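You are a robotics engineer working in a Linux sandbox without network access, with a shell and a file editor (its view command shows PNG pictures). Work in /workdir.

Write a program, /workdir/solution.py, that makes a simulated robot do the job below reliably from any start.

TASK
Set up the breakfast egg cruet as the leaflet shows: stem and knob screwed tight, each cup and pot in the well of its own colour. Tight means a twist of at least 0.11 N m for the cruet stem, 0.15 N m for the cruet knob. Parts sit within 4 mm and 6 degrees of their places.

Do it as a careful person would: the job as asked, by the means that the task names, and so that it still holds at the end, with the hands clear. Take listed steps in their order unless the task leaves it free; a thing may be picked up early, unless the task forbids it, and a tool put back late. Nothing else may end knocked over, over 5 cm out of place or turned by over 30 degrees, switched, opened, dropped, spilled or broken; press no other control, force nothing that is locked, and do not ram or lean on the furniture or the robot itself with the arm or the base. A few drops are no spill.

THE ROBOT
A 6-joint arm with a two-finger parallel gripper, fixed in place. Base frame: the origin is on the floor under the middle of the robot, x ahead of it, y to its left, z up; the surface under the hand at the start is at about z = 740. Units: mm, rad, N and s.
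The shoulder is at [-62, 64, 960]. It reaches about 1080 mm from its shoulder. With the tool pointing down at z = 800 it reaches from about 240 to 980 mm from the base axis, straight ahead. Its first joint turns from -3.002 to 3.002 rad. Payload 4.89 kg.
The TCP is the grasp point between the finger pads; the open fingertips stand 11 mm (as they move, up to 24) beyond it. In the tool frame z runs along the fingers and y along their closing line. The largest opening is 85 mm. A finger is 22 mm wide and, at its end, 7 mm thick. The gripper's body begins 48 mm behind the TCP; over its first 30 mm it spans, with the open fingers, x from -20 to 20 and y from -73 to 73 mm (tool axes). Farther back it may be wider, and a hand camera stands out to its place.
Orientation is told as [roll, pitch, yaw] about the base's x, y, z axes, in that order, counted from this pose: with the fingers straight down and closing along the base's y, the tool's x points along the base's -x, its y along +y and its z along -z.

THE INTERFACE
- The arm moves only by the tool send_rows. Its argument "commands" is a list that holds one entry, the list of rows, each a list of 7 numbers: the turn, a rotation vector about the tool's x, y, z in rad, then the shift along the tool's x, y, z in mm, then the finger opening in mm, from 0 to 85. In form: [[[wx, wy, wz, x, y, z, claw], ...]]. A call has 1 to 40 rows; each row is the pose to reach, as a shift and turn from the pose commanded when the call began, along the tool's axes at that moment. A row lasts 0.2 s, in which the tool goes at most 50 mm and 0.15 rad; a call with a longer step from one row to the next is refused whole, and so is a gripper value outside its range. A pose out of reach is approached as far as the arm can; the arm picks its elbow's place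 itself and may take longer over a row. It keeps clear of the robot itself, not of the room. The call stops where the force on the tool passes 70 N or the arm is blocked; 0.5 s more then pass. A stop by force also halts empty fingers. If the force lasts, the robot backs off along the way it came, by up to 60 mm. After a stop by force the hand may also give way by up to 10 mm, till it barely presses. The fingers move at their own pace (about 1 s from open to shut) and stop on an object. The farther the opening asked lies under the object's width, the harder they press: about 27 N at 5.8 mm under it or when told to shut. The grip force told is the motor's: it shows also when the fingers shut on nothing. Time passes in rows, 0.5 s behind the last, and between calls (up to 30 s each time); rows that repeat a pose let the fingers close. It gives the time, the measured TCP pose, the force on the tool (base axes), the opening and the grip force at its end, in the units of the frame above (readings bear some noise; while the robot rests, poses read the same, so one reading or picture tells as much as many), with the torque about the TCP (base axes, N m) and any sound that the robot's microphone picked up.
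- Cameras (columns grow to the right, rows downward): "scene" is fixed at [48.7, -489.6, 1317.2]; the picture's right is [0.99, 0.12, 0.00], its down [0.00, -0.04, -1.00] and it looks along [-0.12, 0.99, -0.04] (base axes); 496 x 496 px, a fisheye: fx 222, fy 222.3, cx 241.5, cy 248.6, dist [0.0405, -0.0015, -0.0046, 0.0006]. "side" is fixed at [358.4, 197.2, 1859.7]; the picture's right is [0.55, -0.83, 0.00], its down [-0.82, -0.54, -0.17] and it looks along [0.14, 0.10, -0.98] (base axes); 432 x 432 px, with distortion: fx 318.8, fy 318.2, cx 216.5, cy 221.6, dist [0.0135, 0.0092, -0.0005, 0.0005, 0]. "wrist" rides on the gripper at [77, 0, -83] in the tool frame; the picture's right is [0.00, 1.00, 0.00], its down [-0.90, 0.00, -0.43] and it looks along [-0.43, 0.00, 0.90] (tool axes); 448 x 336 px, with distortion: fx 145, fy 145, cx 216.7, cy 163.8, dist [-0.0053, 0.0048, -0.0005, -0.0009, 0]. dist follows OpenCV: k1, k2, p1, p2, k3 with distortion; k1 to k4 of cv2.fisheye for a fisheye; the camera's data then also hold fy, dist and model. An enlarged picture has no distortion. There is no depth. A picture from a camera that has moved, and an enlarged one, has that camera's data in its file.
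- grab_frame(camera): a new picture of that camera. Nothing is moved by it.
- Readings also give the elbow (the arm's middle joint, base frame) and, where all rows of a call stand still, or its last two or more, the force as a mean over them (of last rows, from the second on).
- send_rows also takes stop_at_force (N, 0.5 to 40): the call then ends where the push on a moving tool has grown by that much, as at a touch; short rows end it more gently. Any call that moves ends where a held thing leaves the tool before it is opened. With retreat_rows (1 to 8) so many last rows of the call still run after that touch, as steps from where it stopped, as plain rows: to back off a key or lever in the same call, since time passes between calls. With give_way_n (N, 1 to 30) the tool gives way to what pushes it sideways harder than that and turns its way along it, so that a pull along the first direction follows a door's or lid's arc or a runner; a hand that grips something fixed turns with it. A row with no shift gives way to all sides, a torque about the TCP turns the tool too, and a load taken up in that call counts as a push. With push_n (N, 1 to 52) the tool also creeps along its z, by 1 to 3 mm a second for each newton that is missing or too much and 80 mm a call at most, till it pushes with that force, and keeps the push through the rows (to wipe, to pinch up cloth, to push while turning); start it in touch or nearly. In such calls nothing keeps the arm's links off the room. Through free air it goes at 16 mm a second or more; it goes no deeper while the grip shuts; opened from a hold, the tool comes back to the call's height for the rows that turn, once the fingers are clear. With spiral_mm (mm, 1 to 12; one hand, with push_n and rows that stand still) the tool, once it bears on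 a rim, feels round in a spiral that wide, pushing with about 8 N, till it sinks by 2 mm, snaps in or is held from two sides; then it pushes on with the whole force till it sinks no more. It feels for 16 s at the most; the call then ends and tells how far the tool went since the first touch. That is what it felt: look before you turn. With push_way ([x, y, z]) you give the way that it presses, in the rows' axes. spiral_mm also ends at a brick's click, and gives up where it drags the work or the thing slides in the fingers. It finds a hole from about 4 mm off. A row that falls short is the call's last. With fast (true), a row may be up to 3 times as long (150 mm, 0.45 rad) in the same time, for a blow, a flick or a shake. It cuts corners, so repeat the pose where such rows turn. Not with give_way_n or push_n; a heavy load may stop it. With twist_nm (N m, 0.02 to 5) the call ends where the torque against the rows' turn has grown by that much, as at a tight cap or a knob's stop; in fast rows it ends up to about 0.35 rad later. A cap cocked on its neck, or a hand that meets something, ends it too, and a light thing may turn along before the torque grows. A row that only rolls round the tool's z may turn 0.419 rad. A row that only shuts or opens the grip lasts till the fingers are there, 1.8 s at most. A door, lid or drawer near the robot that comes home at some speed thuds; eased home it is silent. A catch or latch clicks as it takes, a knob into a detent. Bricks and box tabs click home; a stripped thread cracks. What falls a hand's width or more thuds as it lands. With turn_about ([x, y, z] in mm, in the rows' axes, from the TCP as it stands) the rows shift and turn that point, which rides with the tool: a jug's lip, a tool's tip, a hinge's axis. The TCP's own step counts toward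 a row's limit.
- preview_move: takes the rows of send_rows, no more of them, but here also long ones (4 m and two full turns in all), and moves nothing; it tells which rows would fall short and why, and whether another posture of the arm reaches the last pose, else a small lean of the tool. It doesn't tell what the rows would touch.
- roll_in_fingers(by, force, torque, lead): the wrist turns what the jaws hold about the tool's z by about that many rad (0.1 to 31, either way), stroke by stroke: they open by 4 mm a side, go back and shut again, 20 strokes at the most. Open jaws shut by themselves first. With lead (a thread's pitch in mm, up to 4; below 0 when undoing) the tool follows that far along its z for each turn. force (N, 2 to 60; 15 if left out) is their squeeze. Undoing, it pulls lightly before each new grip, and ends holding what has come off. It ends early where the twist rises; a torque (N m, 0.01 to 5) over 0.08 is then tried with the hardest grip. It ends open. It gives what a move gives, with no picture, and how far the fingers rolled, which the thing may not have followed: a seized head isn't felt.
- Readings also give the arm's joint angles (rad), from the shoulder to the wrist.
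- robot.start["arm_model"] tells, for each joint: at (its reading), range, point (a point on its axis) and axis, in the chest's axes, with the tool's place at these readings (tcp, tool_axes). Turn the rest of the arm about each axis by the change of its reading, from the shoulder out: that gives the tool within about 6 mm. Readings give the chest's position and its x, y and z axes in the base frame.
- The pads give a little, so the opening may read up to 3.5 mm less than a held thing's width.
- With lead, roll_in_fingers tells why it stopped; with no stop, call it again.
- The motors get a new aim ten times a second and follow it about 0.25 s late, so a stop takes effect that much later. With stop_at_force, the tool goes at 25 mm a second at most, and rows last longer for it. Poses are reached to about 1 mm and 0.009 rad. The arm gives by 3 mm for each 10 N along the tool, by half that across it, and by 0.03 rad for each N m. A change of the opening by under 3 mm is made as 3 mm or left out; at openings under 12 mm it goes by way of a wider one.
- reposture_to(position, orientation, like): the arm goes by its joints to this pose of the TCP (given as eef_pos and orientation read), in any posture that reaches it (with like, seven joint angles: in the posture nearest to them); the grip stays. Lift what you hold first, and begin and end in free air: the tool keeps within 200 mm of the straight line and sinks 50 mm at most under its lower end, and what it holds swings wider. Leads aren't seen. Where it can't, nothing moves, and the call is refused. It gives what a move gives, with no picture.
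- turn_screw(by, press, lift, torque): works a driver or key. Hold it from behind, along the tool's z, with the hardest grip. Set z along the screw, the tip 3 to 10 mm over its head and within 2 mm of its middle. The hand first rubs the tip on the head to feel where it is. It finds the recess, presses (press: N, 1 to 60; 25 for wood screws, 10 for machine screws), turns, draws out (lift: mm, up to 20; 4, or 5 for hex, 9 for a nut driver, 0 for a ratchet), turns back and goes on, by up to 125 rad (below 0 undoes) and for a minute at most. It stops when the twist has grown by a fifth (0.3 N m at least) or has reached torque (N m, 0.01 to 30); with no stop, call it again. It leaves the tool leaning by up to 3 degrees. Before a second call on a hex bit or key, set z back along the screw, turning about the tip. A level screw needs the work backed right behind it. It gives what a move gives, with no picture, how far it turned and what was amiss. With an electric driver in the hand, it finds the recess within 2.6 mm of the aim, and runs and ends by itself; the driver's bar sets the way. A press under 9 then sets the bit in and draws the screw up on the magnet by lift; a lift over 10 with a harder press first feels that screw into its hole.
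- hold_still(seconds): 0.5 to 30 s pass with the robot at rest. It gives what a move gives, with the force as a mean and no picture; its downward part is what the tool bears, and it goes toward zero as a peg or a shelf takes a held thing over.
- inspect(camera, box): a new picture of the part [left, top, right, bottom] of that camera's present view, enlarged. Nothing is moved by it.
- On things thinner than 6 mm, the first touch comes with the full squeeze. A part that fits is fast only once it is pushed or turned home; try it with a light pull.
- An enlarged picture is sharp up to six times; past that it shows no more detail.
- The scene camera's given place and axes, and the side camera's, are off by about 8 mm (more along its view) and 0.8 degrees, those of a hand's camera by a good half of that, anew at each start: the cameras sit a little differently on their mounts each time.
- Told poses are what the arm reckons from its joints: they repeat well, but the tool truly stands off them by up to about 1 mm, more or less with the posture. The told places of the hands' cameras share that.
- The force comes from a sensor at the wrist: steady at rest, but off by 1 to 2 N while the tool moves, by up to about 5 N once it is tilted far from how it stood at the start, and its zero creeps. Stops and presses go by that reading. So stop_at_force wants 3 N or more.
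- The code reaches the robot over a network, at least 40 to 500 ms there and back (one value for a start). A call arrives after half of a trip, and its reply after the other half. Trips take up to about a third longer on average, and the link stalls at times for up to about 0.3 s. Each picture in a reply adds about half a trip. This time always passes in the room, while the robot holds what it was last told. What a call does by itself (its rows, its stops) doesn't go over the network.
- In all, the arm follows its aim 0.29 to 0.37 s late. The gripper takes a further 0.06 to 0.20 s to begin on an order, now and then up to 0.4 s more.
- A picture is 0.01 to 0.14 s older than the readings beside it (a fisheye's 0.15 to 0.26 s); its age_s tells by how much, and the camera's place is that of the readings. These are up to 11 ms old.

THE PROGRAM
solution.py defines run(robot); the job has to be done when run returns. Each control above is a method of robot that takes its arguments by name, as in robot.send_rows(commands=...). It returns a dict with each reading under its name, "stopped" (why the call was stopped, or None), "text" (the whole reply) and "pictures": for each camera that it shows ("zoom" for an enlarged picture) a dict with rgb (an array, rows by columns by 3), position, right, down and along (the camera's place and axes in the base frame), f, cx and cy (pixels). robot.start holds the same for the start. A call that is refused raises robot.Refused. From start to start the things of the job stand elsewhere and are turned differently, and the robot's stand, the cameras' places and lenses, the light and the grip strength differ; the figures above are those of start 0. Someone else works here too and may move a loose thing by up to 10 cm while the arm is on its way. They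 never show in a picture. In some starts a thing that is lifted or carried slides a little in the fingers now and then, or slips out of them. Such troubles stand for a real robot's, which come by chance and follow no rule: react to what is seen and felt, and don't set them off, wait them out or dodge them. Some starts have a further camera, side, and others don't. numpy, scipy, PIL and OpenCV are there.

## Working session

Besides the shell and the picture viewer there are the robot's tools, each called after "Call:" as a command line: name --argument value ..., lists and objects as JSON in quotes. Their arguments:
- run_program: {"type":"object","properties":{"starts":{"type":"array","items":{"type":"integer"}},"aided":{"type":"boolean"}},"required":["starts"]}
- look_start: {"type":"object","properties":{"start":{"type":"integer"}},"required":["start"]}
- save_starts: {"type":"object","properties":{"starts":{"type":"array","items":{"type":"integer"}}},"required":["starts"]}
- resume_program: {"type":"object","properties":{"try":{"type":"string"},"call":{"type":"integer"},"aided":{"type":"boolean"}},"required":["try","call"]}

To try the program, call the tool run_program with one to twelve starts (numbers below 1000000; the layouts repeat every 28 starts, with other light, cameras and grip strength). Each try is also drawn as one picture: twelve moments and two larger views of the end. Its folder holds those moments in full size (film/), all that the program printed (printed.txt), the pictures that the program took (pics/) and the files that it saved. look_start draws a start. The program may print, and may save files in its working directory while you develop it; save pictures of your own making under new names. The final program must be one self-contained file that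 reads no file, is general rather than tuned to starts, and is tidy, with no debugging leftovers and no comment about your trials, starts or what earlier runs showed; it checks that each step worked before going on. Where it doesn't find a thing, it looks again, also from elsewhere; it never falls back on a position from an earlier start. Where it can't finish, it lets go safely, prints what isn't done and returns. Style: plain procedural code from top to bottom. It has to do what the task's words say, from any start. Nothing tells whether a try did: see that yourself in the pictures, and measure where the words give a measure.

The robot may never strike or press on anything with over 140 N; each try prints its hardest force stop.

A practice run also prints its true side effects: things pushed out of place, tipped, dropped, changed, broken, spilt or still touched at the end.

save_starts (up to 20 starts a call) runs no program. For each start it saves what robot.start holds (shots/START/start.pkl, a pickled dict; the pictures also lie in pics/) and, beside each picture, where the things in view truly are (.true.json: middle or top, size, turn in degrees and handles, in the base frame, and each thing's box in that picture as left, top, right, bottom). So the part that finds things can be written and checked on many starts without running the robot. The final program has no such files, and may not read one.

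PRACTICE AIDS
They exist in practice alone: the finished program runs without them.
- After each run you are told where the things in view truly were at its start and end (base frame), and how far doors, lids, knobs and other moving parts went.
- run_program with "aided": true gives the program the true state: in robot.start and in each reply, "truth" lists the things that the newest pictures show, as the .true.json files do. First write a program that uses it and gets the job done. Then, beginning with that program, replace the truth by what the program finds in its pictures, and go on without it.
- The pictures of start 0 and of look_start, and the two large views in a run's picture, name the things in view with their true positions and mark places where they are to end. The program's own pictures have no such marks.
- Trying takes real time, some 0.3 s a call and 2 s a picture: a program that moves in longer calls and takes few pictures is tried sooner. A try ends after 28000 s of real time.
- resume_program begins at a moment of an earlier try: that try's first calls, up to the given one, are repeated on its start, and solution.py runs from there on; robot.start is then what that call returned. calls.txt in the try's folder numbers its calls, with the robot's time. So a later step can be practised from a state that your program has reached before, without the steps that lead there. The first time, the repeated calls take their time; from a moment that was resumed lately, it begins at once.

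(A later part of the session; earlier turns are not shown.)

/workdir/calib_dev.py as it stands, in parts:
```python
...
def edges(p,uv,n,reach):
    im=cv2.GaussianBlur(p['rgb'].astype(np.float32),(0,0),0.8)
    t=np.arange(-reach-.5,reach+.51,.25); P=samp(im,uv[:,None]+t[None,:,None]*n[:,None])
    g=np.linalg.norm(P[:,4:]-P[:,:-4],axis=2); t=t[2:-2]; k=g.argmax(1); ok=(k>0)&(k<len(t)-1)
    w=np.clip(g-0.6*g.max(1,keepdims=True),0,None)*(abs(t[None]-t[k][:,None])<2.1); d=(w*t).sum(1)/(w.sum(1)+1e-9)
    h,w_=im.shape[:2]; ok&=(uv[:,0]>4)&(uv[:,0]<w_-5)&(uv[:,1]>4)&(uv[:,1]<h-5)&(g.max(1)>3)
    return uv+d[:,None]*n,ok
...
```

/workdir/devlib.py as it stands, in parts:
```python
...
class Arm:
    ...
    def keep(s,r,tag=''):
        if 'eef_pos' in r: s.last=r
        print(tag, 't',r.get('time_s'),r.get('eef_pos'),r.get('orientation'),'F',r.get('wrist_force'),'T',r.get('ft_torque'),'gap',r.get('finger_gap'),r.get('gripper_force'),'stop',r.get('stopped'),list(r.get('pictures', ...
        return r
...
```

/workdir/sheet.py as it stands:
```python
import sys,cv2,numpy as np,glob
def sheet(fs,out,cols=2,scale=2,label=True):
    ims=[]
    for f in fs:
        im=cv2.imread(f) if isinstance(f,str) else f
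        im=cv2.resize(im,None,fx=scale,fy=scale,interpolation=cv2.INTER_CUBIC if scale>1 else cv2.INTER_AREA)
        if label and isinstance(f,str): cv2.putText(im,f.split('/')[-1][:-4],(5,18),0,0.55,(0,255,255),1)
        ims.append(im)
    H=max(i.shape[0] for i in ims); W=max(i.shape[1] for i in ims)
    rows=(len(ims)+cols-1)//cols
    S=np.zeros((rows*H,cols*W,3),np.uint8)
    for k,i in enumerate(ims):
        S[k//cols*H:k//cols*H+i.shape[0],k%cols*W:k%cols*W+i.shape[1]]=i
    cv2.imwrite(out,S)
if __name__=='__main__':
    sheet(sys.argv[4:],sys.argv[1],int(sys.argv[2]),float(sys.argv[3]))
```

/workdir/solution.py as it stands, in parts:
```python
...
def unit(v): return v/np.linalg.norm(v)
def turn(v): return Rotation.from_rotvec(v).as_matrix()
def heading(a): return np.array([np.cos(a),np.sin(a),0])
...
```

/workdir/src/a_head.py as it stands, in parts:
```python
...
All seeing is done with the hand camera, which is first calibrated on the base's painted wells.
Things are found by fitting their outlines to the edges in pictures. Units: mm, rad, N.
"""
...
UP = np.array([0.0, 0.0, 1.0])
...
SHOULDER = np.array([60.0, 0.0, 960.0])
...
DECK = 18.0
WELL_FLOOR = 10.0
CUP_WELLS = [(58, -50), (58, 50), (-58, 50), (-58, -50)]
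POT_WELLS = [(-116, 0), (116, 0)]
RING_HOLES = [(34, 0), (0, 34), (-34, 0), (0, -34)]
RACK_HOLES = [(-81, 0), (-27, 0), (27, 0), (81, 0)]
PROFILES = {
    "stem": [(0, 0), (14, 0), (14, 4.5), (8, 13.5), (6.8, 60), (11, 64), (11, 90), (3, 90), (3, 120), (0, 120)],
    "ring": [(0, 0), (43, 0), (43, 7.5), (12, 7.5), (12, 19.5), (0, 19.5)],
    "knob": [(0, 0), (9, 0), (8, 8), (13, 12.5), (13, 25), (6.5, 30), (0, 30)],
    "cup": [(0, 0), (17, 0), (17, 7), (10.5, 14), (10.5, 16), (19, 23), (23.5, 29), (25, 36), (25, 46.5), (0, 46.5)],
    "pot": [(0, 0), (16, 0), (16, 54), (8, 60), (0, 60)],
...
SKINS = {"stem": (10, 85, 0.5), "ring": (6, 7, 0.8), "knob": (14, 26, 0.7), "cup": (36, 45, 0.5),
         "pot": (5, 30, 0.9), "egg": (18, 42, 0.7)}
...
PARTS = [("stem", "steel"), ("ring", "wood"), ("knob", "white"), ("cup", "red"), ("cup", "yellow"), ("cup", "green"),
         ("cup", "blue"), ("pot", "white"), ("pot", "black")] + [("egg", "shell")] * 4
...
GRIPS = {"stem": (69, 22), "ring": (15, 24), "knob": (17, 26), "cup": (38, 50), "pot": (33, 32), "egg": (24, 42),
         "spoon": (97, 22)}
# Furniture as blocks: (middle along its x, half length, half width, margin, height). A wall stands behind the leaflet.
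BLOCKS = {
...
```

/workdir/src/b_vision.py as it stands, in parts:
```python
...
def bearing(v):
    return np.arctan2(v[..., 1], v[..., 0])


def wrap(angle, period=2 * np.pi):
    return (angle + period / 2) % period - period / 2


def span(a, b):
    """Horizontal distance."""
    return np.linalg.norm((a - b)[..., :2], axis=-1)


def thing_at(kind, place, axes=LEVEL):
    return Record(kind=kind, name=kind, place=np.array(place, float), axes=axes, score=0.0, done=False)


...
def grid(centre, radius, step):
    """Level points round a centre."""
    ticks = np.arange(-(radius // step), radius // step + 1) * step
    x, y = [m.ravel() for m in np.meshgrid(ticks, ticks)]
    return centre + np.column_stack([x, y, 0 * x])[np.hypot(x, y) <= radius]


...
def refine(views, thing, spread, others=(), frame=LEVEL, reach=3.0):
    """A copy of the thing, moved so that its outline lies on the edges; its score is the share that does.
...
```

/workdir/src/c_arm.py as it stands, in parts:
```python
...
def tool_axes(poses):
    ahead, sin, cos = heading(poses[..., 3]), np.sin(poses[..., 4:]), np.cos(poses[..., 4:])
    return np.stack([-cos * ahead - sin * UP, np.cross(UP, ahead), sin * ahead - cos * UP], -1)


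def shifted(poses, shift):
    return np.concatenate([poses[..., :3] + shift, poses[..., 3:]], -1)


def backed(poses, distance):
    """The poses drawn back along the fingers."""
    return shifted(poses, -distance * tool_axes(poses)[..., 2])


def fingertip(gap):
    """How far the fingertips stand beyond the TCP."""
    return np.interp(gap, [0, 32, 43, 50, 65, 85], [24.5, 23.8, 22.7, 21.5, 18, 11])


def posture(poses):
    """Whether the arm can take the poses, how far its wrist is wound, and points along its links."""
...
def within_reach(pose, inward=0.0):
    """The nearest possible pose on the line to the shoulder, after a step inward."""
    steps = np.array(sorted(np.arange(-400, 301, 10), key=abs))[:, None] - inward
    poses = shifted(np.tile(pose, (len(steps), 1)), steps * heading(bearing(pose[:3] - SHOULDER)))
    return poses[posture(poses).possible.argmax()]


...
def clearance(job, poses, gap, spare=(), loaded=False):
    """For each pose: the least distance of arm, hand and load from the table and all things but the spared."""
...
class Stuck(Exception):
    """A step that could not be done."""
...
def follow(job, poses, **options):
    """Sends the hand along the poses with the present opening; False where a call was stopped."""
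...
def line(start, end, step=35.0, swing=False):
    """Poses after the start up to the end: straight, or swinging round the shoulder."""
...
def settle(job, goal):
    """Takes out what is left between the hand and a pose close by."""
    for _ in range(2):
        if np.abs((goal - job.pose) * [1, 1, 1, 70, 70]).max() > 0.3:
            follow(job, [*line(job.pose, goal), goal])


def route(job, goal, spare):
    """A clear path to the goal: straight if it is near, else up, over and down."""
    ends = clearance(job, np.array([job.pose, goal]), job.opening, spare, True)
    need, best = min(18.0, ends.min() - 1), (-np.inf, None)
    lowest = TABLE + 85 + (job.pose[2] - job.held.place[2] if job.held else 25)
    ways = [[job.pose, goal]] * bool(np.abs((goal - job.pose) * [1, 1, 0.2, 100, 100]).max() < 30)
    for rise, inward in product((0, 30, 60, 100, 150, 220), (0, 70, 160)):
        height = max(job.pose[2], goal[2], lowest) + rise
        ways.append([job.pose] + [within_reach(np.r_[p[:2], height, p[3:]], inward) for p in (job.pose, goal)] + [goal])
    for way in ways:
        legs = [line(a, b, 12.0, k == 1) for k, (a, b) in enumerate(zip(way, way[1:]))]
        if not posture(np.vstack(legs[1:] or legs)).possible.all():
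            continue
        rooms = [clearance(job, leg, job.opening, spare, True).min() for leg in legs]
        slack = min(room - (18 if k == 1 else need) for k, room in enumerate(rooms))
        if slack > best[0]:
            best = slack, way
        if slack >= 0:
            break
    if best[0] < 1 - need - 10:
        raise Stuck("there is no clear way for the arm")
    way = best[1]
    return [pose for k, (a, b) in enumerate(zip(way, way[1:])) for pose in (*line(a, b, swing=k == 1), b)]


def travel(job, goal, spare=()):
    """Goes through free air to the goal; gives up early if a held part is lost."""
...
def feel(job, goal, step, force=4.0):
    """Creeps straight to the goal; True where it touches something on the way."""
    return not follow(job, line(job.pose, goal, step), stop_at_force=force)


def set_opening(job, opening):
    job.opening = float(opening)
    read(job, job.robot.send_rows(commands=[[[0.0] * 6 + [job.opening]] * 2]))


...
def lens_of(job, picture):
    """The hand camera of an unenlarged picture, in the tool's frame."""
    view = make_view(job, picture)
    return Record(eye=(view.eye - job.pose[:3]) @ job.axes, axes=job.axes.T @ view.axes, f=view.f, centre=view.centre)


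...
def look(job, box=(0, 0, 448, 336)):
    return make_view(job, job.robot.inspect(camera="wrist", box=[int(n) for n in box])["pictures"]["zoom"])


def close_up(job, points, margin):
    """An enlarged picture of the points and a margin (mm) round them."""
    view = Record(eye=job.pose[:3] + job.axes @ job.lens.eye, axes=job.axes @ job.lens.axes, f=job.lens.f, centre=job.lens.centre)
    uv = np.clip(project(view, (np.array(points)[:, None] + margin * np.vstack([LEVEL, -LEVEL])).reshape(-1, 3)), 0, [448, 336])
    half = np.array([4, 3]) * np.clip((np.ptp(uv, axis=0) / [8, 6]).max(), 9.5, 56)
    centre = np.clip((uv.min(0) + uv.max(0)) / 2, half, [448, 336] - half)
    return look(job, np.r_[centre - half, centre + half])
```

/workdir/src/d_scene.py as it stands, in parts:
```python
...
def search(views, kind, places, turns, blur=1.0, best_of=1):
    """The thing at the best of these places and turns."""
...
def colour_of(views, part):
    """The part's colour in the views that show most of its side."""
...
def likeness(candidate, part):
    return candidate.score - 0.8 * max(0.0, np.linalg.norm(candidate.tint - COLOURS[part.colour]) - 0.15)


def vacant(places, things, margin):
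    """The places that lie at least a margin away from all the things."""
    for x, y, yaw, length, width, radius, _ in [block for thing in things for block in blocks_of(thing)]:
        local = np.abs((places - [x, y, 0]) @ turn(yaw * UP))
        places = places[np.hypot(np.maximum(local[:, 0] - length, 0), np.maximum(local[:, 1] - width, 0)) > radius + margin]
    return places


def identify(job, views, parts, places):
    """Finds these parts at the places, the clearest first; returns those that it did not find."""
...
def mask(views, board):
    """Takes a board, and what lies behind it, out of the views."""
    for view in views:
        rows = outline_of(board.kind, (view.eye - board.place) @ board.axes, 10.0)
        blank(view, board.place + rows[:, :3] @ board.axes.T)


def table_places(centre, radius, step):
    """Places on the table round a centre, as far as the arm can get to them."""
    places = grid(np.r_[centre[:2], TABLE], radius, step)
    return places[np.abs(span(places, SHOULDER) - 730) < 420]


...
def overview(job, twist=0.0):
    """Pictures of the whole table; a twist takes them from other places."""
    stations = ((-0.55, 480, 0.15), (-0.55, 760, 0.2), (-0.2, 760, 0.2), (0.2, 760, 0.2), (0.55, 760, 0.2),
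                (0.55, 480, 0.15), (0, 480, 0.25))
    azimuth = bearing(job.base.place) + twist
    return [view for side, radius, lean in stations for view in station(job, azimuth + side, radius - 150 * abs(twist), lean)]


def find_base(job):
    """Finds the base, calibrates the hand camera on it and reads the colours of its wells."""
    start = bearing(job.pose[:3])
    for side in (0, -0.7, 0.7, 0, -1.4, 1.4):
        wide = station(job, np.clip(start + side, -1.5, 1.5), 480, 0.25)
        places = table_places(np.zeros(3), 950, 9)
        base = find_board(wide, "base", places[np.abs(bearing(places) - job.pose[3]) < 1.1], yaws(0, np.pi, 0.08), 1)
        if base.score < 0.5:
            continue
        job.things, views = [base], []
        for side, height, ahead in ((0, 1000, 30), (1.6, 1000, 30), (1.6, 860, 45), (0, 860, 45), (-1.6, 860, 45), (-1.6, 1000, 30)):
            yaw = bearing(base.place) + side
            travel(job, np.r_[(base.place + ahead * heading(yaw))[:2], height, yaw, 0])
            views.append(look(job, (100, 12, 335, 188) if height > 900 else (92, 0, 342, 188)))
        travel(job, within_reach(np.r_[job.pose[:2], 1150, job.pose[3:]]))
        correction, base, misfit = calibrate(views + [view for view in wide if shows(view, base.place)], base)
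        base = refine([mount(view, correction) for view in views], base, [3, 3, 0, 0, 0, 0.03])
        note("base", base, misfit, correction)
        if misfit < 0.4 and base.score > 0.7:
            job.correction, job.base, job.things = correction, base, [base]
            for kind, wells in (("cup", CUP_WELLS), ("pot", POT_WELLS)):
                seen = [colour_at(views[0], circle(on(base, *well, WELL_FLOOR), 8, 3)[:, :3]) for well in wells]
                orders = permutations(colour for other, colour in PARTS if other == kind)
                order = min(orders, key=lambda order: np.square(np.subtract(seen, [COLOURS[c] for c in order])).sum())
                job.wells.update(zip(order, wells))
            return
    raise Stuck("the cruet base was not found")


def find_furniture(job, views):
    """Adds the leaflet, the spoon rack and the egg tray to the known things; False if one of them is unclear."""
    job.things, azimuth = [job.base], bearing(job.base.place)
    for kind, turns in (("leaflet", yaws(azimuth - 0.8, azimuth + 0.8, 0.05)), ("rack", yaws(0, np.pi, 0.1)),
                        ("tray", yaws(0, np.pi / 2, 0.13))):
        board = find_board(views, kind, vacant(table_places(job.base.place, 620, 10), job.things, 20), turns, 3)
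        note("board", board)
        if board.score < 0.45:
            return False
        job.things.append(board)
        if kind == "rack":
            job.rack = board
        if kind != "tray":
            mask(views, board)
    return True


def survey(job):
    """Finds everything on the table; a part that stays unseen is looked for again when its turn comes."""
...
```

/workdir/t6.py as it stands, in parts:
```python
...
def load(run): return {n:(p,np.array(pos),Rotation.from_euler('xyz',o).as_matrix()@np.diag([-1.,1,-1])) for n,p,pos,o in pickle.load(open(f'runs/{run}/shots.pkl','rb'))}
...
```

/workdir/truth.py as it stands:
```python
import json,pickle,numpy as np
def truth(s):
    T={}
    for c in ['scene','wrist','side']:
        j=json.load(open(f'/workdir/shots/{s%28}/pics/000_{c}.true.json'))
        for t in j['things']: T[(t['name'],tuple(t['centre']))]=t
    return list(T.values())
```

```bash
cd /workdir && python3 - <<'E'
s=open('/workdir/src/d_scene.py').read()
old=s[s.index("        for side, height, ahead in ((0, 1000, 30)"):s.index("        travel(job, within_reach(np.r_[job.pose[:2], 1150, job.pose[3:]]))")]
new='''        for twist, height, left in ((0, 1000, 0), (0, 1040, 200), (1.6, 1000, 0), (1.6, 860, 0), (0, 860, 0),
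                                    (-1.6, 860, 0), (-1.6, 1000, 0), (0, 1040, -200)):
            yaw = bearing(base.place) + twist
            travel(job, within_reach(np.r_[(base.place + turn(yaw * UP) @ [40, left, 0])[:2], height, yaw, 0]))
            views.append(look(job, (92 - 0.35 * left, 0, 342 - 0.35 * left, 188)))
'''
s=s.replace(old,new)
s=s.replace('''        if board.score < 0.45:''','''        if board.score < 0.4:''')
open('/workdir/src/d_scene.py','w').write(s)
s=open('/workdir/src/c_arm.py').read()
s=s.replace('''for pose in (*line(a, b, swing=k == 1), b)]
''','''for pose in (*line(a, b, swing=k == 1), b)] + [goal]
''')
open('/workdir/src/c_arm.py','w').write(s)
s=open('/workdir/src/a_head.py').read()
s=s.replace('''# Furniture as blocks''','''# Heights over a part's final place: where it enters its seat, and where it comes to rest before any screwing.
SEATS = {"stem": (12, 4), "ring": (30, 0), "knob": (10, 9.8), "cup": (8, 0), "pot": (8, 0), "egg": (8, 0), "spoon": (70, 0)}
# The twist (N m) that the threaded parts are given.
TWISTS = {"stem": 0.2, "knob": 0.2}
# Of the 24 yaws that a part can have in its seat, every so many are right.
YAW_STEPS = {"ring": 6, "spoon": 24}
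LEANS = np.radians([0, 5, -5, 10, -10, 16, -16, 22, -22, 28, -28, 35, -35, 42, -42, 48, -48])
# Furniture as blocks''')
open('/workdir/src/a_head.py','w').write(s)
E
cat > src/e_task.py <<'E'


# ---------------------------------------------------------------- where parts belong

def assign_seats(job):
    """Gives each part the thing that it rests on, and its place and turn on that."""
    stem, ring = job.parts[:2]
    cups, holes = [part for part in job.parts if part.kind == "cup"], list(RING_HOLES)
    for part in job.parts:
        part.twist = 0.0
        if part.kind == "stem":
            part.support, part.seat = job.base, (0, 0, DECK)
        elif part.kind in ("ring", "knob"):
            part.support, part.seat = stem, (0, 0, 90 if part is ring else 110)
        elif part.kind in ("cup", "pot"):
            part.support, part.seat = job.base, (*job.wells[part.colour], WELL_FLOOR)
        elif part.kind == "egg":
            part.support, part.seat = cups.pop(), (0, 0, 26.5)
        else:
            part.support, part.seat = ring, (*holes.pop(), -62)
            part.twist = np.arctan2(part.seat[1], part.seat[0]) + np.pi / 2


def site_of(part):
    """The part as it is to stand in the end."""
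    return thing_at(part.kind, on(part.support, *part.seat), turn((bearing(part.support.axes[:, 0]) + part.twist) * UP))


def free_site(job, part):
    """An empty spot among the things, where the hand can take the part from straight above."""
    hull = cv2.convexHull(np.float32([thing.place[:2] for thing in job.things] + job.footprints))
    places = table_places(job.base.place, 300, 15)
    places = places[[cv2.pointPolygonTest(hull, tuple(place[:2]), False) > 0 for place in places]]
    places = places[np.abs(span(places, SHOULDER) - 640) < 200]
    for margin in range(110, 20, -10):
        spots = vacant(places, others(job, part), margin)
        if len(spots):
            return thing_at(part.kind, spots[span(spots, job.pose[:3]).argmin()])
    raise Stuck("there is no free spot on the table")


def others(job, thing):
    return [other for other in job.things if other is not thing]


def title(part):
    return f"{part.colour} {part.kind}" if part.kind in ("cup", "pot") else part.kind


# ---------------------------------------------------------------- planning grips

def round_yaws(site, first, step):
    """Yaws all round from the first, wound so that the wrist can take them at the site."""
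    middle = bearing(site.place - SHOULDER) - np.arcsin(134 / span(site.place, SHOULDER))
    return middle + wrap(first + np.arange(0, 24, step) * np.pi / 12 - middle)


def grips_at(site):
    """The poses, by lean and yaw, that hold a part which stands at the site."""
    height, width = GRIPS[site.kind]
    yaw, lean = np.meshgrid(round_yaws(site, bearing(site.axes[:, 1]) - np.pi / 2 + np.pi / 2 * (site.kind == "spoon"), 1), LEANS)
    poses = np.dstack([np.zeros(yaw.shape + (3,)), yaw, lean])
    pad = np.dstack([np.clip(20 * lean, -7, 7), 0 * lean, 0 * lean + fingertip(width) - 5])
    return shifted(poses, on(site, 0, 0, height) - (tool_axes(poses) @ pad[..., None])[..., 0])


def merits(job, poses, opening, spare, lift):
    """How good the poses are to come to along the fingers and to rise from: mostly the room (mm) round the hand."""
    flat = poses.reshape(-1, 5)
    stops = [flat, backed(flat, 35), backed(flat, 75), shifted(flat, lift * UP)]
    possible = np.all([posture(stop).possible for stop in stops], axis=0)
    room = np.min([clearance(job, stop[possible], opening, spare) for stop in stops], axis=0)
    merit = np.full(len(flat), -np.inf)
    merit[possible] = np.minimum(room, 9) + 5 * np.minimum(room - 2, 0)
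    return (merit - 7 * np.abs(flat[:, 4]) - 0.2 * np.abs(posture(flat).wound)).reshape(poses.shape[:-1])


def plan_grip(job, part, stay):
    """The best pose to take the part in, such that it can also be put into its seat."""
    width, site = GRIPS[part.kind][1], site_of(part)
    grips = grips_at(part)
    merit = merits(job, grips, width + 18, [part], 85 if part.kind == "spoon" else 25)
    if part.kind == "spoon":
        merit[:, np.arange(24) % 12 > 0] = -np.inf
    if part.kind in TWISTS:
        merit[1:] -= 4
    else:
        step = YAW_STEPS.get(part.kind, 1)
        spare = [part] + [part.support] * (part.kind == "egg")
        later = merits(job, grips_at(site), width + 10, spare, SEATS[part.kind][0] + 12)
        merit += np.tile(later.reshape(len(LEANS), -1, step).max(1), 24 // step)
    merit -= np.minimum(1.5, 10 * np.abs(grips[..., 3:] - job.pose[3:]).sum(-1)) * stay
    note("grip", title(part), merit.max(), grips.reshape(-1, 5)[merit.argmax()])
    if merit.max() < -25:
        raise Stuck(f"the hand cannot get to the {title(part)}")
    return grips.reshape(-1, 5)[merit.argmax()]


def upright_lean(job):
    """The hand's lean at which the held part stands upright."""
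    return np.arctan2(-job.hold.axes[0, 2], -job.hold.axes[2, 2])


def carrying_poses(job, place, yaws, lean):
    """The poses, one for each yaw, that have the held part's foot at the place."""
    poses = np.c_[np.zeros((len(yaws), 3)), yaws, np.full(len(yaws), lean)]
    return shifted(poses, place - tool_axes(poses) @ job.hold.place)


def plan_seating(job, site, seating, stay):
    """The best pose that has the held part upright at the site."""
    part, lean = job.held, upright_lean(job)
    twist = bearing(tool_axes(np.r_[0, 0, 0, 0, lean]) @ job.hold.axes[:, 0])
    if seating and part.kind in YAW_STEPS:
        yaws = round_yaws(site, bearing(site.axes[:, 0]) - twist, YAW_STEPS[part.kind])
    else:
        yaws = round_yaws(site, job.pose[3], 1)
    poses = carrying_poses(job, site.place, yaws, lean)
    merit = merits(job, poses, GRIPS[part.kind][1] + 10, [part.support] * (part.kind == "egg"), SEATS[part.kind][0] + 12)
    if seating and part.kind in TWISTS:
        merit -= 2 * posture(poses).wound
    merit -= np.minimum(1.5, 10 * np.abs(poses[:, 3] - job.pose[3])) * stay
    note("seating", title(part), merit.max(), poses[merit.argmax()])
    if merit.max() < -25:
        raise Stuck(f"the hand cannot bring the {title(part)} to its place")
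    return poses[merit.argmax()]


# ---------------------------------------------------------------- looking closely

def portrait(job, part, margin):
    """An enlarged picture of a part."""
    radii, heights = np.array(PROFILES[part.kind]).T
    return close_up(job, [part.place, on(part, 0, 0, 116 if part.kind == "spoon" else heights.max())], radii.max() + margin)


def fit_holes(job, view, ring, turns):
    """The ring, turned and shifted so that its four holes and its rim lie on the edges."""
    holes = search([view], "holes", ring.place[None], [spin @ ring.axes for spin in turns], 1.5)
    return refine([view], holes, [1, 1, 0.3, 0, 0, 0.04], others(job, ring), reach=2.0)


def confirm(job, part):
    """Looks at a standing part and takes over its exact place; False if it is not there."""
    view = portrait(job, part, 14)
    found = search([view], part.kind, grid(part.place, 4 if part.kind == "spoon" else 9, 1), [part.axes], 1.5)
    found = refine([view], found, [2, 2, 0.3, 0, 0, 0], others(job, part))
    found.tint = colour_of([view], found) if part.kind in SKINS else None
    note("confirm", title(part), found, found.place - part.place, found.tint, view=view, thing=found)
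    if found.score < (0.25 if part.kind == "spoon" else 0.4):
        return False
    if part.kind == "ring":
        found.axes = fit_holes(job, view, Record(**{**vars(part), "place": found.place}), yaws(-0.78, 0.8, 0.03)).axes
    part.place, part.axes = found.place, found.axes
    rivals = [other for other in job.parts if other.kind == part.kind and not other.done]
    if part.kind in ("cup", "pot"):
        owner = max(rivals, key=lambda other: likeness(found, other) + 0.01 * (other is part))
        if owner is not part:
            part.place, owner.place = owner.place, part.place
    return True


def check_hold(job):
    """Measures how the held part lies in the fingers."""
    part = job.held
    view = portrait(job, part, 8)
    frame = tool_axes(np.r_[0, 0, 0, job.pose[3], 0])
    loose = [3, 2 if part.kind == "spoon" else 0.3, 3, 0.02 * (part.kind == "spoon"), 0.04, 0]
    found = refine([view], part, loose, frame=frame)
    tight = refine([view], part, [1.5, 0.3, 0.3, 0, 0.003, 0], frame=frame)
    note("hold", title(part), found.score, (found.place - part.place) @ frame, Rotation.from_matrix(frame.T @ found.axes @ part.axes.T @ frame).as_rotvec(True), "tight", tight.score, (tight.place - part.place) @ frame, view=view, thing=found)
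    if part.kind != "spoon" and tight.score > found.score - 0.08:
        found = tight
    take_hold(job, part, found)


def take_hold(job, part, seen):
    job.held, part.place, part.axes = part, seen.place, seen.axes
    job.hold = Record(place=(seen.place - job.pose[:3]) @ job.axes, axes=job.axes.T @ seen.axes)


def move_along(job, thing, seen):
    """Takes over a thing's newly seen place, for it and for all that stands on it."""
    spin = seen.axes @ thing.axes.T
    for part in job.parts:
        if part.done and part.support is thing:
            move_along(job, part, thing_at(part.kind, seen.place + spin @ (part.place - thing.place), spin @ part.axes))
    thing.place, thing.axes = seen.place, seen.axes


def check_support(job, part):
    """Measures where the held part's seat is now; False if it is not where it was."""
    support = part.support
    if support is job.base:
        view = look(job, (40, 0, 400, 270))
        found = refine([view], support, [1.5, 1.5, 0, 0, 0, 0.01], job.things)
    elif support.kind == "ring":
        view = portrait(job, support, 4)
        found = fit_holes(job, view, support, yaws(-0.06, 0.07, 0.02))
    else:
        view = portrait(job, support, 8)
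        found = refine([view], support, [1.5, 1.5, 0.2, 0, 0, 0], others(job, support))
    note("support", title(support), found, found.place - support.place, view=view, thing=found)
    if found.score < 0.3:
        return False
    move_along(job, support, found)
    return True


def viewpoints(job, place, count):
    """Pictures of a place on the table from several sides."""
    views, azimuth = [], bearing(place - SHOULDER)
    for side in np.linspace(-1.1, 1.1, count):
        poses = np.array([within_reach(np.r_[(place + 30 * heading(azimuth + side))[:2], height, azimuth + side, 0], inward)
                          for height, inward in ((980, 0), (1030, 40), (1080, 80), (1150, 150))])
        travel(job, poses[np.argmax(np.minimum(clearance(job, poses, job.opening, loaded=True), 40))])
        views.append(close_up(job, [place], 130))
    return views


def relocate(job, part):
    """Finds a part that is not where it was: close by first, then anywhere on the table."""
    set_opening(job, 85)
    if part.score and not identify(job, viewpoints(job, part.place, 3), [part], table_places(part.place, 150, 2.5)):
        return
    for twist in (0.0, 0.2):
        views = overview(job, twist)
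        for board in job.things:
            if board.kind in ("leaflet", "rack"):
                mask(views, board)
        if not identify(job, views, [part], table_places(job.base.place, 750, 3)):
            return
    raise Stuck(f"the {title(part)} was not found")


# ---------------------------------------------------------------- picking and placing

def near(job, pose, shift, angle):
    return np.linalg.norm(job.pose[:3] - pose[:3]) < shift and np.abs(job.pose[3:] - pose[3:]).max() < angle


def holding(job):
    """Whether the part is still in the fingers."""
    if job.held and abs(job.gap - GRIPS[job.held.kind][1]) > 7:
        note("LOST", title(job.held), job.gap, job.pose, job.stopped)
        job.held = None
    return job.held is not None


def withdraw(job):
    follow(job, [*line(job.pose, backed(job.pose, 75)), backed(job.pose, 75), backed(job.pose, 75)])


def pick(job, part):
    """Takes the part and lifts it clear; False if it has to be tried again."""
    if all(thing is not part for thing in job.things):
        relocate(job, part)
    job.opening = GRIPS[part.kind][1] + 18.0
    grip = plan_grip(job, part, 0)
    for _ in range(4):
        travel(job, backed(grip, 75))
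        if not confirm(job, part):
            if part.kind == "spoon":
                raise Stuck("a spoon was not found")
            relocate(job, part)
            return False
        grip = plan_grip(job, part, 1)
        if near(job, backed(grip, 75), 15, 0.2):
            break
    else:
        return False
    follow(job, [*line(job.pose, backed(grip, 45)), backed(grip, 45)])
    settle(job, backed(grip, 45))
    if feel(job, grip, 5.0):
        note("touched on the way", title(part), job.pose - grip, job.stopped)
        withdraw(job)
        return False
    settle(job, grip)
    set_opening(job, 0)
    take_hold(job, part, thing_at(part.kind, part.place - job.axes[:, 1] * ((part.place - job.pose[:3]) @ job.axes[:, 1]), part.axes))
    note("closed", title(part), job.gap, job.pose - grip, job.force)
    if not holding(job):
        set_opening(job, min(85, max(job.gap, GRIPS[part.kind][1]) + 18))
        withdraw(job)
        return False
    lifted = shifted(job.pose, (85 if part.kind == "spoon" else 25) * UP)
    follow(job, line(job.pose, lifted, 12.0))
    return holding(job)


def lower(job, pose, entry, rest):
    """Lowers the held part along its axis until it touches; returns how high over the pose that is."""
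    axis = unit(job.held.axes[:, 2]) if job.held.kind == "spoon" else UP
    marks = [(entry - 3, 1.3), (rest + 3, 4.0), (rest - 8, 1.3)] if entry > rest + 10 else [(rest - 8, 1.3)]
    for height, step in marks:
        if feel(job, shifted(pose, entry * UP + (height - entry) * axis), step):
            return job.pose[2] - pose[2]
    return -np.inf


def bring(job, part, spot=None):
    """Carries the held part into its seat, or to a spot on the table; True once it rests there."""
    entry, rest = (0, 0) if spot else SEATS[part.kind]
    pose, misses = plan_seating(job, spot or site_of(part), not spot, 0), 0
    for _ in range(9):
        above = shifted(pose, (entry + (4 if misses else 12)) * UP)
        travel(job, above)
        if not holding(job):
            return False
        check_hold(job)
        if not spot and not check_support(job, part):
            raise Stuck("the seat was not found")
        if not spot and part.kind in TWISTS and abs(upright_lean(job)) > 0.03:
            return False
        pose = plan_seating(job, spot or site_of(part), not spot, 1)
        if not near(job, shifted(pose, (job.pose[2] - pose[2]) * UP), 6, 0.06):
            continue
        if misses > 1:
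            pose = shifted(pose, 1.5 * heading(2.4 * misses))
        settle(job, shifted(pose, (entry + 4) * UP))
        note("over", title(part), job.pose - shifted(pose, (entry + 4) * UP))
        height = lower(job, pose, entry, rest)
        note("lowered", title(part), height, job.pose - pose, job.force, job.gap)
        if not holding(job):
            return False
        if height < rest + (6 if spot or part.kind == "egg" else 3.5):
            return True
        misses += 1
        follow(job, line(job.pose, shifted(job.pose, (pose[2] + entry + 4 - job.pose[2]) * UP), 10.0))
    return False


def let_go(job):
    set_opening(job, GRIPS[job.held.kind][1] + 10)
    job.held = None
    withdraw(job)


def set_aside(job):
    """Stands the held part on a free spot of the table."""
    if bring(job, job.held, free_site(job, job.held)):
        let_go(job)


# ---------------------------------------------------------------- screwing

def start_thread(job):
    """Gives the held part most of a turn under a light push; True if its thread then holds against a light pull."""
    angles = np.linspace(0, 2.9 - posture(job.pose).wound, 45)
    poses = carrying_poses(job, job.held.place, job.pose[3] - angles, job.pose[4])
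    follow(job, shifted(poses, -(0.8 + angles[:, None] / (2 * np.pi)) * UP))
    note("turned", job.force, job.pose, job.stopped)
    start = job.pose
    read(job, job.robot.hold_still(seconds=0.5))
    before = job.force[2]
    caught = feel(job, shifted(start, 5 * UP), 0.8, 4.0)
    note("pulled", caught, before, job.force, job.pose - start)
    settle(job, start)
    return caught


def tighten(job, part):
    """Turns the part with the full grip until it resists with its twist; False if it did not within a stroke."""
    if posture(job.pose).wound > 1.2:
        follow(job, line(job.pose, job.pose + [0, 0, 0, 2, 0]))
    set_opening(job, 0)
    start = job.pose
    rows = [[0.0, 0.0, 0.03 * k, 0.0, 0.0, 0.0, 0.0] for k in range(1, 41)]
    reply = job.robot.send_rows(commands=[rows], twist_nm=TWISTS[part.kind])
    read(job, reply)
    note("tighten", title(part), job.pose - start, reply["ft_torque"], job.force, job.gap, job.stopped)
    tight = bool(job.stopped) and abs(job.gap - GRIPS[part.kind][1]) < 4
    set_opening(job, GRIPS[part.kind][1] + 10)
    return tight


def screw(job, part):
    """Screws the held part, which rests on its stud, home and tight; False if its thread does not catch."""
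    if not start_thread(job):
        return False
    job.held = None
    for _ in range(4):
        read(job, job.robot.roll_in_fingers(by=31, force=15, torque=0.06, lead=1.0))
        note("rolled", title(part), job.pose, job.force, job.stopped)
        if job.stopped:
            break
    job.opening = GRIPS[part.kind][1] + 10.0
    firm = 0
    for _ in range(8):
        firm = firm + 1 if tighten(job, part) else 0
        if firm == 2:
            withdraw(job)
            return True
    raise Stuck(f"the {part.kind} does not get tight")


# ---------------------------------------------------------------- the job

def seated(job, part):
    """Looks whether the part stands in its seat, and takes over where it is."""
    site = site_of(part)
    view = portrait(job, site, 12)
    found = refine([view], site, [1.5, 1.5, 1.5, 0.03, 0.03, 0], others(job, part))
    note("seated", title(part), found, found.place - site.place, np.degrees(np.arccos(found.axes[2, 2])), view=view, thing=found)
    found = refine([view], site, [1.5, 1.5, 0.2, 0, 0, 0], others(job, part))
    part.place, part.axes = found.place, found.axes
    if part.kind == "ring":
        part.axes = fit_holes(job, view, part, yaws(-0.78, 0.8, 0.03)).axes
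        note("ring yaw", np.degrees(wrap(bearing(part.axes[:, 0]) - bearing(job.base.axes[:, 0]), np.pi / 2)))
    return True


def install(job, part):
    """Puts one part into its seat, trying again from wherever it ends up."""
    for _ in range(6):
        if not job.held and not pick(job, part):
            continue
        if (part.kind in TWISTS and abs(upright_lean(job)) > 0.03) or not bring(job, part):
            if job.held:
                set_aside(job)
            continue
        if part.kind not in TWISTS:
            let_go(job)
        elif not screw(job, part):
            follow(job, line(job.pose, shifted(job.pose, 20 * UP), 10.0))
            continue
        part.done = seated(job, part)
        if part.done:
            return
    raise Stuck(f"the {title(part)} does not get into its place")


def run(robot):
    parts = [Record(**vars(thing_at(kind, SHOULDER)), colour=colour) for kind, colour in PARTS + [("spoon", "steel")] * 4]
    job = Record(robot=robot, parts=parts, things=[], wells={}, held=None, opening=85.0, correction=np.zeros(6))
    read(job, robot.start)
    job.lens = lens_of(job, robot.start["pictures"]["wrist"])
    survey(job)
    note("things", *job.things)
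    job.footprints = [thing.place[:2] for thing in job.things]
    assign_seats(job)
    for part in parts:
        if part.support is job.base or part.support.done:
            try:
                install(job, part)
            except Stuck as trouble:
                print(trouble)
                note("STUCK", trouble)
                if job.held:
                    set_aside(job)
    travel(job, within_reach(np.r_[job.pose[:2], 1100, job.pose[3], 0], 150))
    missing = [title(part) for part in parts if not part.done]
    print("Not done: " + ", ".join(missing) if missing else "The cruet is set up.")
E
cat > devtail.py <<'E'


# ================================================================ development wrapper
import pickle as _pickle, time as _time, traceback as _tb, os as _os
np.set_printoptions(suppress=True, linewidth=250, precision=2)
_S = Record(calls=0, t=0.0, truth={}, log=None, k=0, job=None, t0=_time.time())


def _fmt(a):
    if isinstance(a, Record) and hasattr(a, "kind"):
        return "<%s %s yaw %.1f s %.2f>" % (a.kind, np.round(a.place, 1), np.degrees(bearing(a.axes[:, 0])), a.score)
    if isinstance(a, (float, np.floating)):
        return "%.2f" % a
    return str(a)[:160]


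def _true_near(thing):
    word = {"holes": "ring"}.get(thing.kind, thing.kind)
    T = [t for t in _S.now if t["name"].endswith(word)]
    if not T or word not in PROFILES and word != "base":
        return ""
    half = {"base": 15, "spoon": 58, "cup": 23, "ring": 10, "egg": 27.7}.get(word) or max(h for r, h in PROFILES[word]) / 2
    mid = on(thing, 0, 0, half)
    t = min(T, key=lambda t: np.linalg.norm(mid - t["centre"]))
    return "| true-seen %s tilt %s yaw %s" % (np.round(t["centre"] - mid, 1), t.get("tilt"), t.get("yaw"))


def note(*args, view=None, thing=None):
    extra = ""
    if view is not None:
        _S.k += 1
        v = dict(vars(view)); v["rgb"] = cv2.imencode(".png", view.rgb)[1]; v["free"] = cv2.imencode(".png", view.free)[1]
        job = _S.job
        _pickle.dump((_S.k, args[:2], v, {k: getattr(thing, k) for k in ("kind", "place", "axes", "score")},
                      [{k: getattr(t, k) for k in ("kind", "place", "axes")} for t in job.things], job.pose, job.gap, _S.now), _S.views)
        _S.views.flush()
        extra = "#%d %s" % (_S.k, _true_near(thing))
    print("c%d t%.0f" % (_S.calls, _S.t), *map(_fmt, args), extra, file=_S.log, flush=True)


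class _Proxy:
    def __init__(self, robot):
        self._robot, self.start, self.Refused = robot, robot.start, robot.Refused

    def __getattr__(self, name):
        def call(**kw):
            reply = getattr(self._robot, name)(**kw)
            _S.calls += 1
            _S.t = reply.get("time_s", _S.t)
            _S.now = reply.get("truth") or []
            if isinstance(_S.now, dict):
                _S.now = _S.now.get("things", [])
            text = reply.get("text", "")
            odd = [l for l in text.split("\n") if any(w in l for w in ("sound", "heard", "out of reach", "left the", "slip", "thud", "crack", "blocked"))]
            if odd:
                note("!!", name, *odd)
            print(_S.calls, name, {k: (v if k != "commands" else (len(v[0]), np.round(v[0][-1], 2).tolist())) for k, v in kw.items()},
                  "->", text.replace("\n", " | ")[:900], file=_S.full, flush=True)
            if _S.now:
                print(_S.calls, [(t["name"], t["centre"], t.get("tilt"), t.get("yaw")) for t in _S.now], file=_S.truths, flush=True)
            return reply
        return call


_run, _read = run, read


def read(job, reply):
    _S.job = job
    _read(job, reply)


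def run(robot):
    _S.log, _S.full, _S.truths, _S.views, _S.now = open("log.txt", "w"), open("full.txt", "w"), open("truths.txt", "w"), open("views.pkl", "wb"), []
    try:
        _run(_Proxy(robot))
    except Exception:
        print(_tb.format_exc(), file=_S.log, flush=True)
        print(_tb.format_exc()[-300:])
    note("end; real seconds", _time.time() - _S.t0, "cpu", _time.process_time())
E
cat > build.py <<'E'
import glob,sys,re
src=''.join(open(f).read() for f in sorted(glob.glob('/workdir/src/*.py')))
if sys.argv[1:2]==['final']:
    src=''.join(l for l in src.splitlines(True) if not l.lstrip().startswith('note('))
else:
    src+=open('/workdir/devtail.py').read()
    for f in sys.argv[1:]: src+=open(f).read()
compile(src,'solution.py','exec')
open('/workdir/solution.py','w').write(src)
print(len(src.splitlines()),'lines')
E
python3 build.py
cat > t10.py <<'E'
from dv import *
import dv
# plans of all grips on the surveyed layouts
for s in map(int,sys.argv[1:]):
    things=[Record(**t) for t in pickle.load(open(f'v/things{s}.pkl','rb'))]; t0=time.time()
    base,leaf,rack,tray=things[:4]
    if rack.axes[:,1]@(rack.place-SHOULDER)<0: rack.axes=turn(np.pi*UP)@rack.axes
    parts=[]; pool=things[4:]
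    for k,c in PARTS:
        p=[t for t in pool if t.kind==k and t.colour==c][0]; pool=[t for t in pool if t is not p]; parts.append(p)
    for h in RACK_HOLES:
        p=Record(**vars(thing_at('spoon',on(rack,*h,14),rack.axes)),colour='steel'); parts.append(p); things.append(p)
    job=Record(parts=parts,things=things,base=base,rack=rack,held=None,opening=85,pose=np.r_[base.place[:2],1150,bearing(base.place),0],wells=dict(zip(('red','yellow','green','blue','white','black'),CUP_WELLS+POT_WELLS)),footprints=[t.place[:2] for t in things])
    assign_seats(job); out=[]
    for p in parts:
      for rep in range(2):
        try:
            job.opening=GRIPS[p.kind][1]+18
            g=plan_grip(job,p,0); route(job,backed(g,75),())
            c1=min(clearance(job,np.array([g,backed(g,35),backed(g,75)]),job.opening,[p]))
            job.pose=g; job.axes=tool_axes(g); take_hold(job,p,p); job.opening=0
            def goto(q): job.pose=q; job.axes=tool_axes(q); p.place,p.axes=q[:3]+job.axes@job.hold.place,job.axes@job.hold.axes
            goto(shifted(g,(85 if p.kind=='spoon' else 25)*UP)); job.opening=GRIPS[p.kind][1]
            stage=p.kind in TWISTS and abs(g[4])>.03
            site=free_site(job,p) if stage else site_of(p)
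            q=plan_seating(job,site,not stage,0); r=np.array(route(job,shifted(q,((0 if stage else SEATS[p.kind][0])+12)*UP),()))
            c2=min(clearance(job,np.array([q,backed(q,35),backed(q,75)]),job.opening+10,[p.support] if p.kind=='egg' else []))
            goto(q); job.held=None; job.pose=backed(q,75); p.done=not stage
            if p.kind=='stem': p.axes=base.axes
            if abs(g[4])>.01 or min(c1,c2)<6: out.append('%s %.0f° %.0f/%.0f'%(p.kind,np.degrees(g[4]),c1,c2))
            if not stage: break
        except Stuck as e: out.append('STUCK %s'%e); job.held=None; st=site_of(p); p.place,p.axes=st.place,st.axes; break
    print(s,' | '.join(out),'%.0fs'%(time.time()-t0),flush=True)
E
(python3 t10.py $(seq 0 13) > v/t4a.txt 2>&1 & python3 t10.py $(seq 14 27) > v/t4b.txt 2>&1; wait); cat v/t4a.txt v/t4b.txt
```

```text
1323 lines
0 cup 5° 37/13 | cup 5° 10/12 | cup 5° 37/11 | cup 5° 33/13 | pot 5° 22/13 15s
1 cup 5° 12/11 | cup 5° 37/13 | cup 5° 25/13 | cup 5° 33/11 | egg 5° 22/16 | egg 5° 18/13 15s
2 ring 22° 11/13 | cup 5° 37/13 | cup 5° 34/13 | cup -16° 31/11 | cup 5° 37/11 | egg 5° 22/13 13s
3 ring 10° 11/13 | cup 5° 13/12 | cup 5° 37/11 | cup 5° 37/12 | cup 5° 18/9 15s
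4 cup 5° 37/11 | cup 5° 20/12 | cup 5° 37/13 | cup 5° 37/13 | pot 5° 16/19 | egg 5° 22/16 14s
5 ring 35° 11/13 | cup 5° 37/11 | cup 5° 37/11 | cup 5° 31/13 | cup 5° 28/11 | egg 5° 22/15 14s
6 cup 5° 10/11 | cup 10° 10/15 | cup 5° 37/13 | cup 5° 28/9 | egg -5° 22/9 | egg 10° 22/14 | egg 28° 22/9 15s
7 knob 5° 13/12 | cup 5° 37/12 | cup 5° 37/13 | cup 5° 26/11 | cup 5° 37/12 15s
8 ring 42° 10/13 | cup 5° 20/12 | cup -28° 16/13 | cup 5° 27/12 | cup 5° 37/12 | egg 10° 22/11 | egg 48° 16/11 | spoon 5° 8/15 | spoon 5° 8/14 12s
9 cup 5° 19/11 | cup 5° 12/13 | cup 5° 37/13 | cup 5° 37/11 | egg 5° 22/16 15s
10 stem 5° 65/53 | ring 48° 1/13 | cup 5° 29/9 | cup 5° 37/13 | cup 5° 17/12 | cup 5° 13/11 | egg 5° 22/16 | egg 35° 22/11 13s
11 knob 16° 13/12 | cup 5° 37/10 | cup 5° 37/12 | cup 5° 20/11 | cup 5° 37/12 | egg 10° 22/13 | egg 42° 22/10 14s
12 cup 5° 21/11 | cup 5° 20/9 | cup 5° 37/11 | cup 5° 30/12 | egg -16° 22/18 15s
13 cup 5° 37/12 | cup 5° 37/11 | cup 5° 37/12 | cup 5° 33/11 | egg -5° 22/10 14s
14 ring 16° 11/13 | knob 5° 13/12 | cup 5° 37/10 | cup 5° 28/12 | cup 5° 37/12 | cup 5° 37/12 | pot -35° -1/10 | spoon 10° 8/13 | spoon 5° 8/14 | spoon 5° 8/14 | STUCK the hand cannot get to the spoon 13s
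15 cup 5° 29/10 | cup 5° 37/12 | cup 5° 14/11 | cup 5° 10/12 16s
16 ring 5° 11/13 | cup 5° 37/11 | cup 5° 37/12 | cup 5° 24/13 | cup 5° 37/13 | pot 16° 21/18 | egg 5° 22/16 13s
17 cup 5° 37/12 | cup 5° 37/10 | cup 5° 37/12 | cup 5° 37/11 | pot 28° 7/19 | pot 10° 14/12 | egg -5° 22/10 | spoon 10° 8/13 | spoon 5° 8/14 13s
18 ring 22° 11/13 | cup 5° 37/10 | cup 5° 37/12 | cup 5° 37/11 | cup 5° 32/12 | spoon 22° 8/11 | spoon 16° 8/11 | spoon 10° 8/12 | STUCK the hand cannot get to the spoon 12s
19 stem 5° 65/60 | cup 5° 37/12 | cup 5° 19/10 | cup 5° 37/12 | cup 5° 37/11 | egg 16° 22/11 15s
20 knob 16° 13/12 | cup 5° 37/12 | cup 5° 37/12 | cup 5° 37/10 | cup 5° 12/12 16s
21 cup 5° 37/11 | cup 5° 37/12 | cup 5° 32/11 | cup 5° 35/12 | egg -16° 22/18 15s
22 stem 5° 43/60 | ring 28° 11/13 | knob 22° 13/13 | cup 5° 37/13 | cup 5° 37/12 | cup 5° 37/11 | cup 5° 37/9 | egg -10° 22/10 15s
23 knob 10° 13/12 | cup 5° 32/10 | cup 5° 18/12 | cup 5° 37/11 | cup 5° 30/12 | pot 5° 10/17 | egg 5° 22/9 15s
24 ring 28° 11/13 | cup 5° 27/12 | cup 5° 37/11 | cup 5° 24/12 | cup 5° 24/11 | egg 16° 22/12 14s
25 ring 10° 11/13 | cup 5° 13/12 | cup 5° 37/13 | cup 5° 37/11 | cup 5° 37/11 | egg 5° 22/15 15s
26 cup 5° 37/12 | cup 5° 37/11 | cup 5° 37/12 | cup 5° 37/13 15s
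27 cup 5° 37/11 | cup 5° 34/12 | cup 5° 37/10 | cup 5° 37/12 | egg 16° 22/17 | egg 22° 11/11 13s
```

```bash
cd /workdir && cat > t11.py <<'E'
from dv import *
for s,kind,col in ((10,'ring','wood'),(14,'pot','white'),(8,'ring','wood')):
    things=[Record(**t) for t in pickle.load(open(f'v/things{s}.pkl','rb'))]
    rack=things[2]
    for h in RACK_HOLES: things.append(thing_at('spoon',on(rack,*h,14),rack.axes))
    p=[t for t in things if t.kind==kind and t.colour==col][0]
    things=[t for t in things if t is p or t.kind!='stem' and (kind=='ring' or t.kind not in('ring','knob','cup'))]
    job=Record(things=things,held=None); print(s,p.place,'r',span(p.place,SHOULDER),'az',np.degrees(bearing(p.place-SHOULDER)),'leaf',(p.place-things[1].place)@things[1].axes)
    G=grips_at(p); M=merits(job,G,GRIPS[kind][1]+18,[p],25)
    for k in np.argsort(-M.ravel())[:4]:
        g=G.reshape(-1,5)[k]; st=np.array([g,backed(g,35),backed(g,75),shifted(g,25*UP)])
        lim=sorted((clearance(Record(things=[t],held=None),st,GRIPS[kind][1]+18).min().round(1),t.kind,str(clearance(Record(things=[t],held=None),st,GRIPS[kind][1]+18).round(0))) for t in things if t is not p)[:2]
        print('  ',M.ravel()[k].round(1),np.degrees(g[3:]),posture(g).wound.round(2),lim)
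E
python3 t11.py
```

```text
10 [1081.95  294.06  740.  ] r 1063.4205003537545 az 16.052976962283445 leaf [  11.14 -346.03    0.  ]
   -12.2 [15. 48.] -0.09 [(np.float64(0.6), 'tray', '[ 1. 18. 45. 22.]'), (np.float64(11.0), 'base', '[11. 34. 61. 36.]')]
   -inf [-120.   48.] 2.57 [(np.float64(-55.0), 'leaflet', '[-55. -55. -55. -55.]'), (np.float64(11.0), 'base', '[11. 34. 61. 36.]')]
   -inf [-105.   48.] 2.33 [(np.float64(-55.0), 'leaflet', '[-40. -55. -55. -40.]'), (np.float64(11.0), 'base', '[11. 34. 61. 36.]')]
   -inf [-90.  48.] 2.03 [(np.float64(-55.0), 'leaflet', '[-55. -55. -55. -55.]'), (np.float64(11.0), 'base', '[11. 34. 61. 36.]')]
14 [587.85 866.2  740.  ] r 1014.3570540128106 az 58.642559489121574 leaf [ 53.46 275.15   0.  ]
   -20.9 [210. -35.] -2.79 [(np.float64(-1.0), 'spoon', '[16. -1. 13. 16.]'), (np.float64(-0.1), 'spoon', '[11. -0. 18. 11.]')]
   -76.5 [210. -42.] -2.81 [(np.float64(-10.1), 'spoon', '[ -0. -10.  -2.   9.]'), (np.float64(-4.3), 'rack', '[-4. 11. 29. 15.]')]
   -80.8 [-105.  -35.] 2.73 [(np.float64(-11.0), 'leaflet', '[-11. -10.   8.  -6.]'), (np.float64(-3.7), 'spoon', '[15. -4. 12. 15.]')]
   -85.5 [60. 28.] -0.16 [(np.float64(-12.0), 'spoon', '[ -9. -12.  18.  -9.]'), (np.float64(-7.8), 'rack', '[-8. 23. 56. 17.]')]
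8 [1047.7   336.31  740.  ] r 1043.3924458783954 az 18.803710393156905 leaf [  12.37 -279.21    0.  ]
   3.8 [30. 42.] -0.29 [(np.float64(10.0), 'tray', '[10. 35. 65. 35.]'), (np.float64(10.2), 'leaflet', '[10. 27. 46. 17.]')]
   3.3 [-150.  -42.] 2.85 [(np.float64(10.2), 'leaflet', '[10. 27. 46. 17.]'), (np.float64(11.0), 'base', '[11. 37. 67. 36.]')]
   2.6 [-135.  -48.] 2.62 [(np.float64(11.0), 'base', '[11. 34. 61. 36.]'), (np.float64(11.0), 'cup', '[11. 34. 61. 36.]')]
   1.9 [-150.  -48.] 2.87 [(np.float64(8.4), 'leaflet', '[ 8. 28. 49. 16.]'), (np.float64(11.0), 'base', '[11. 34. 61. 36.]')]
```

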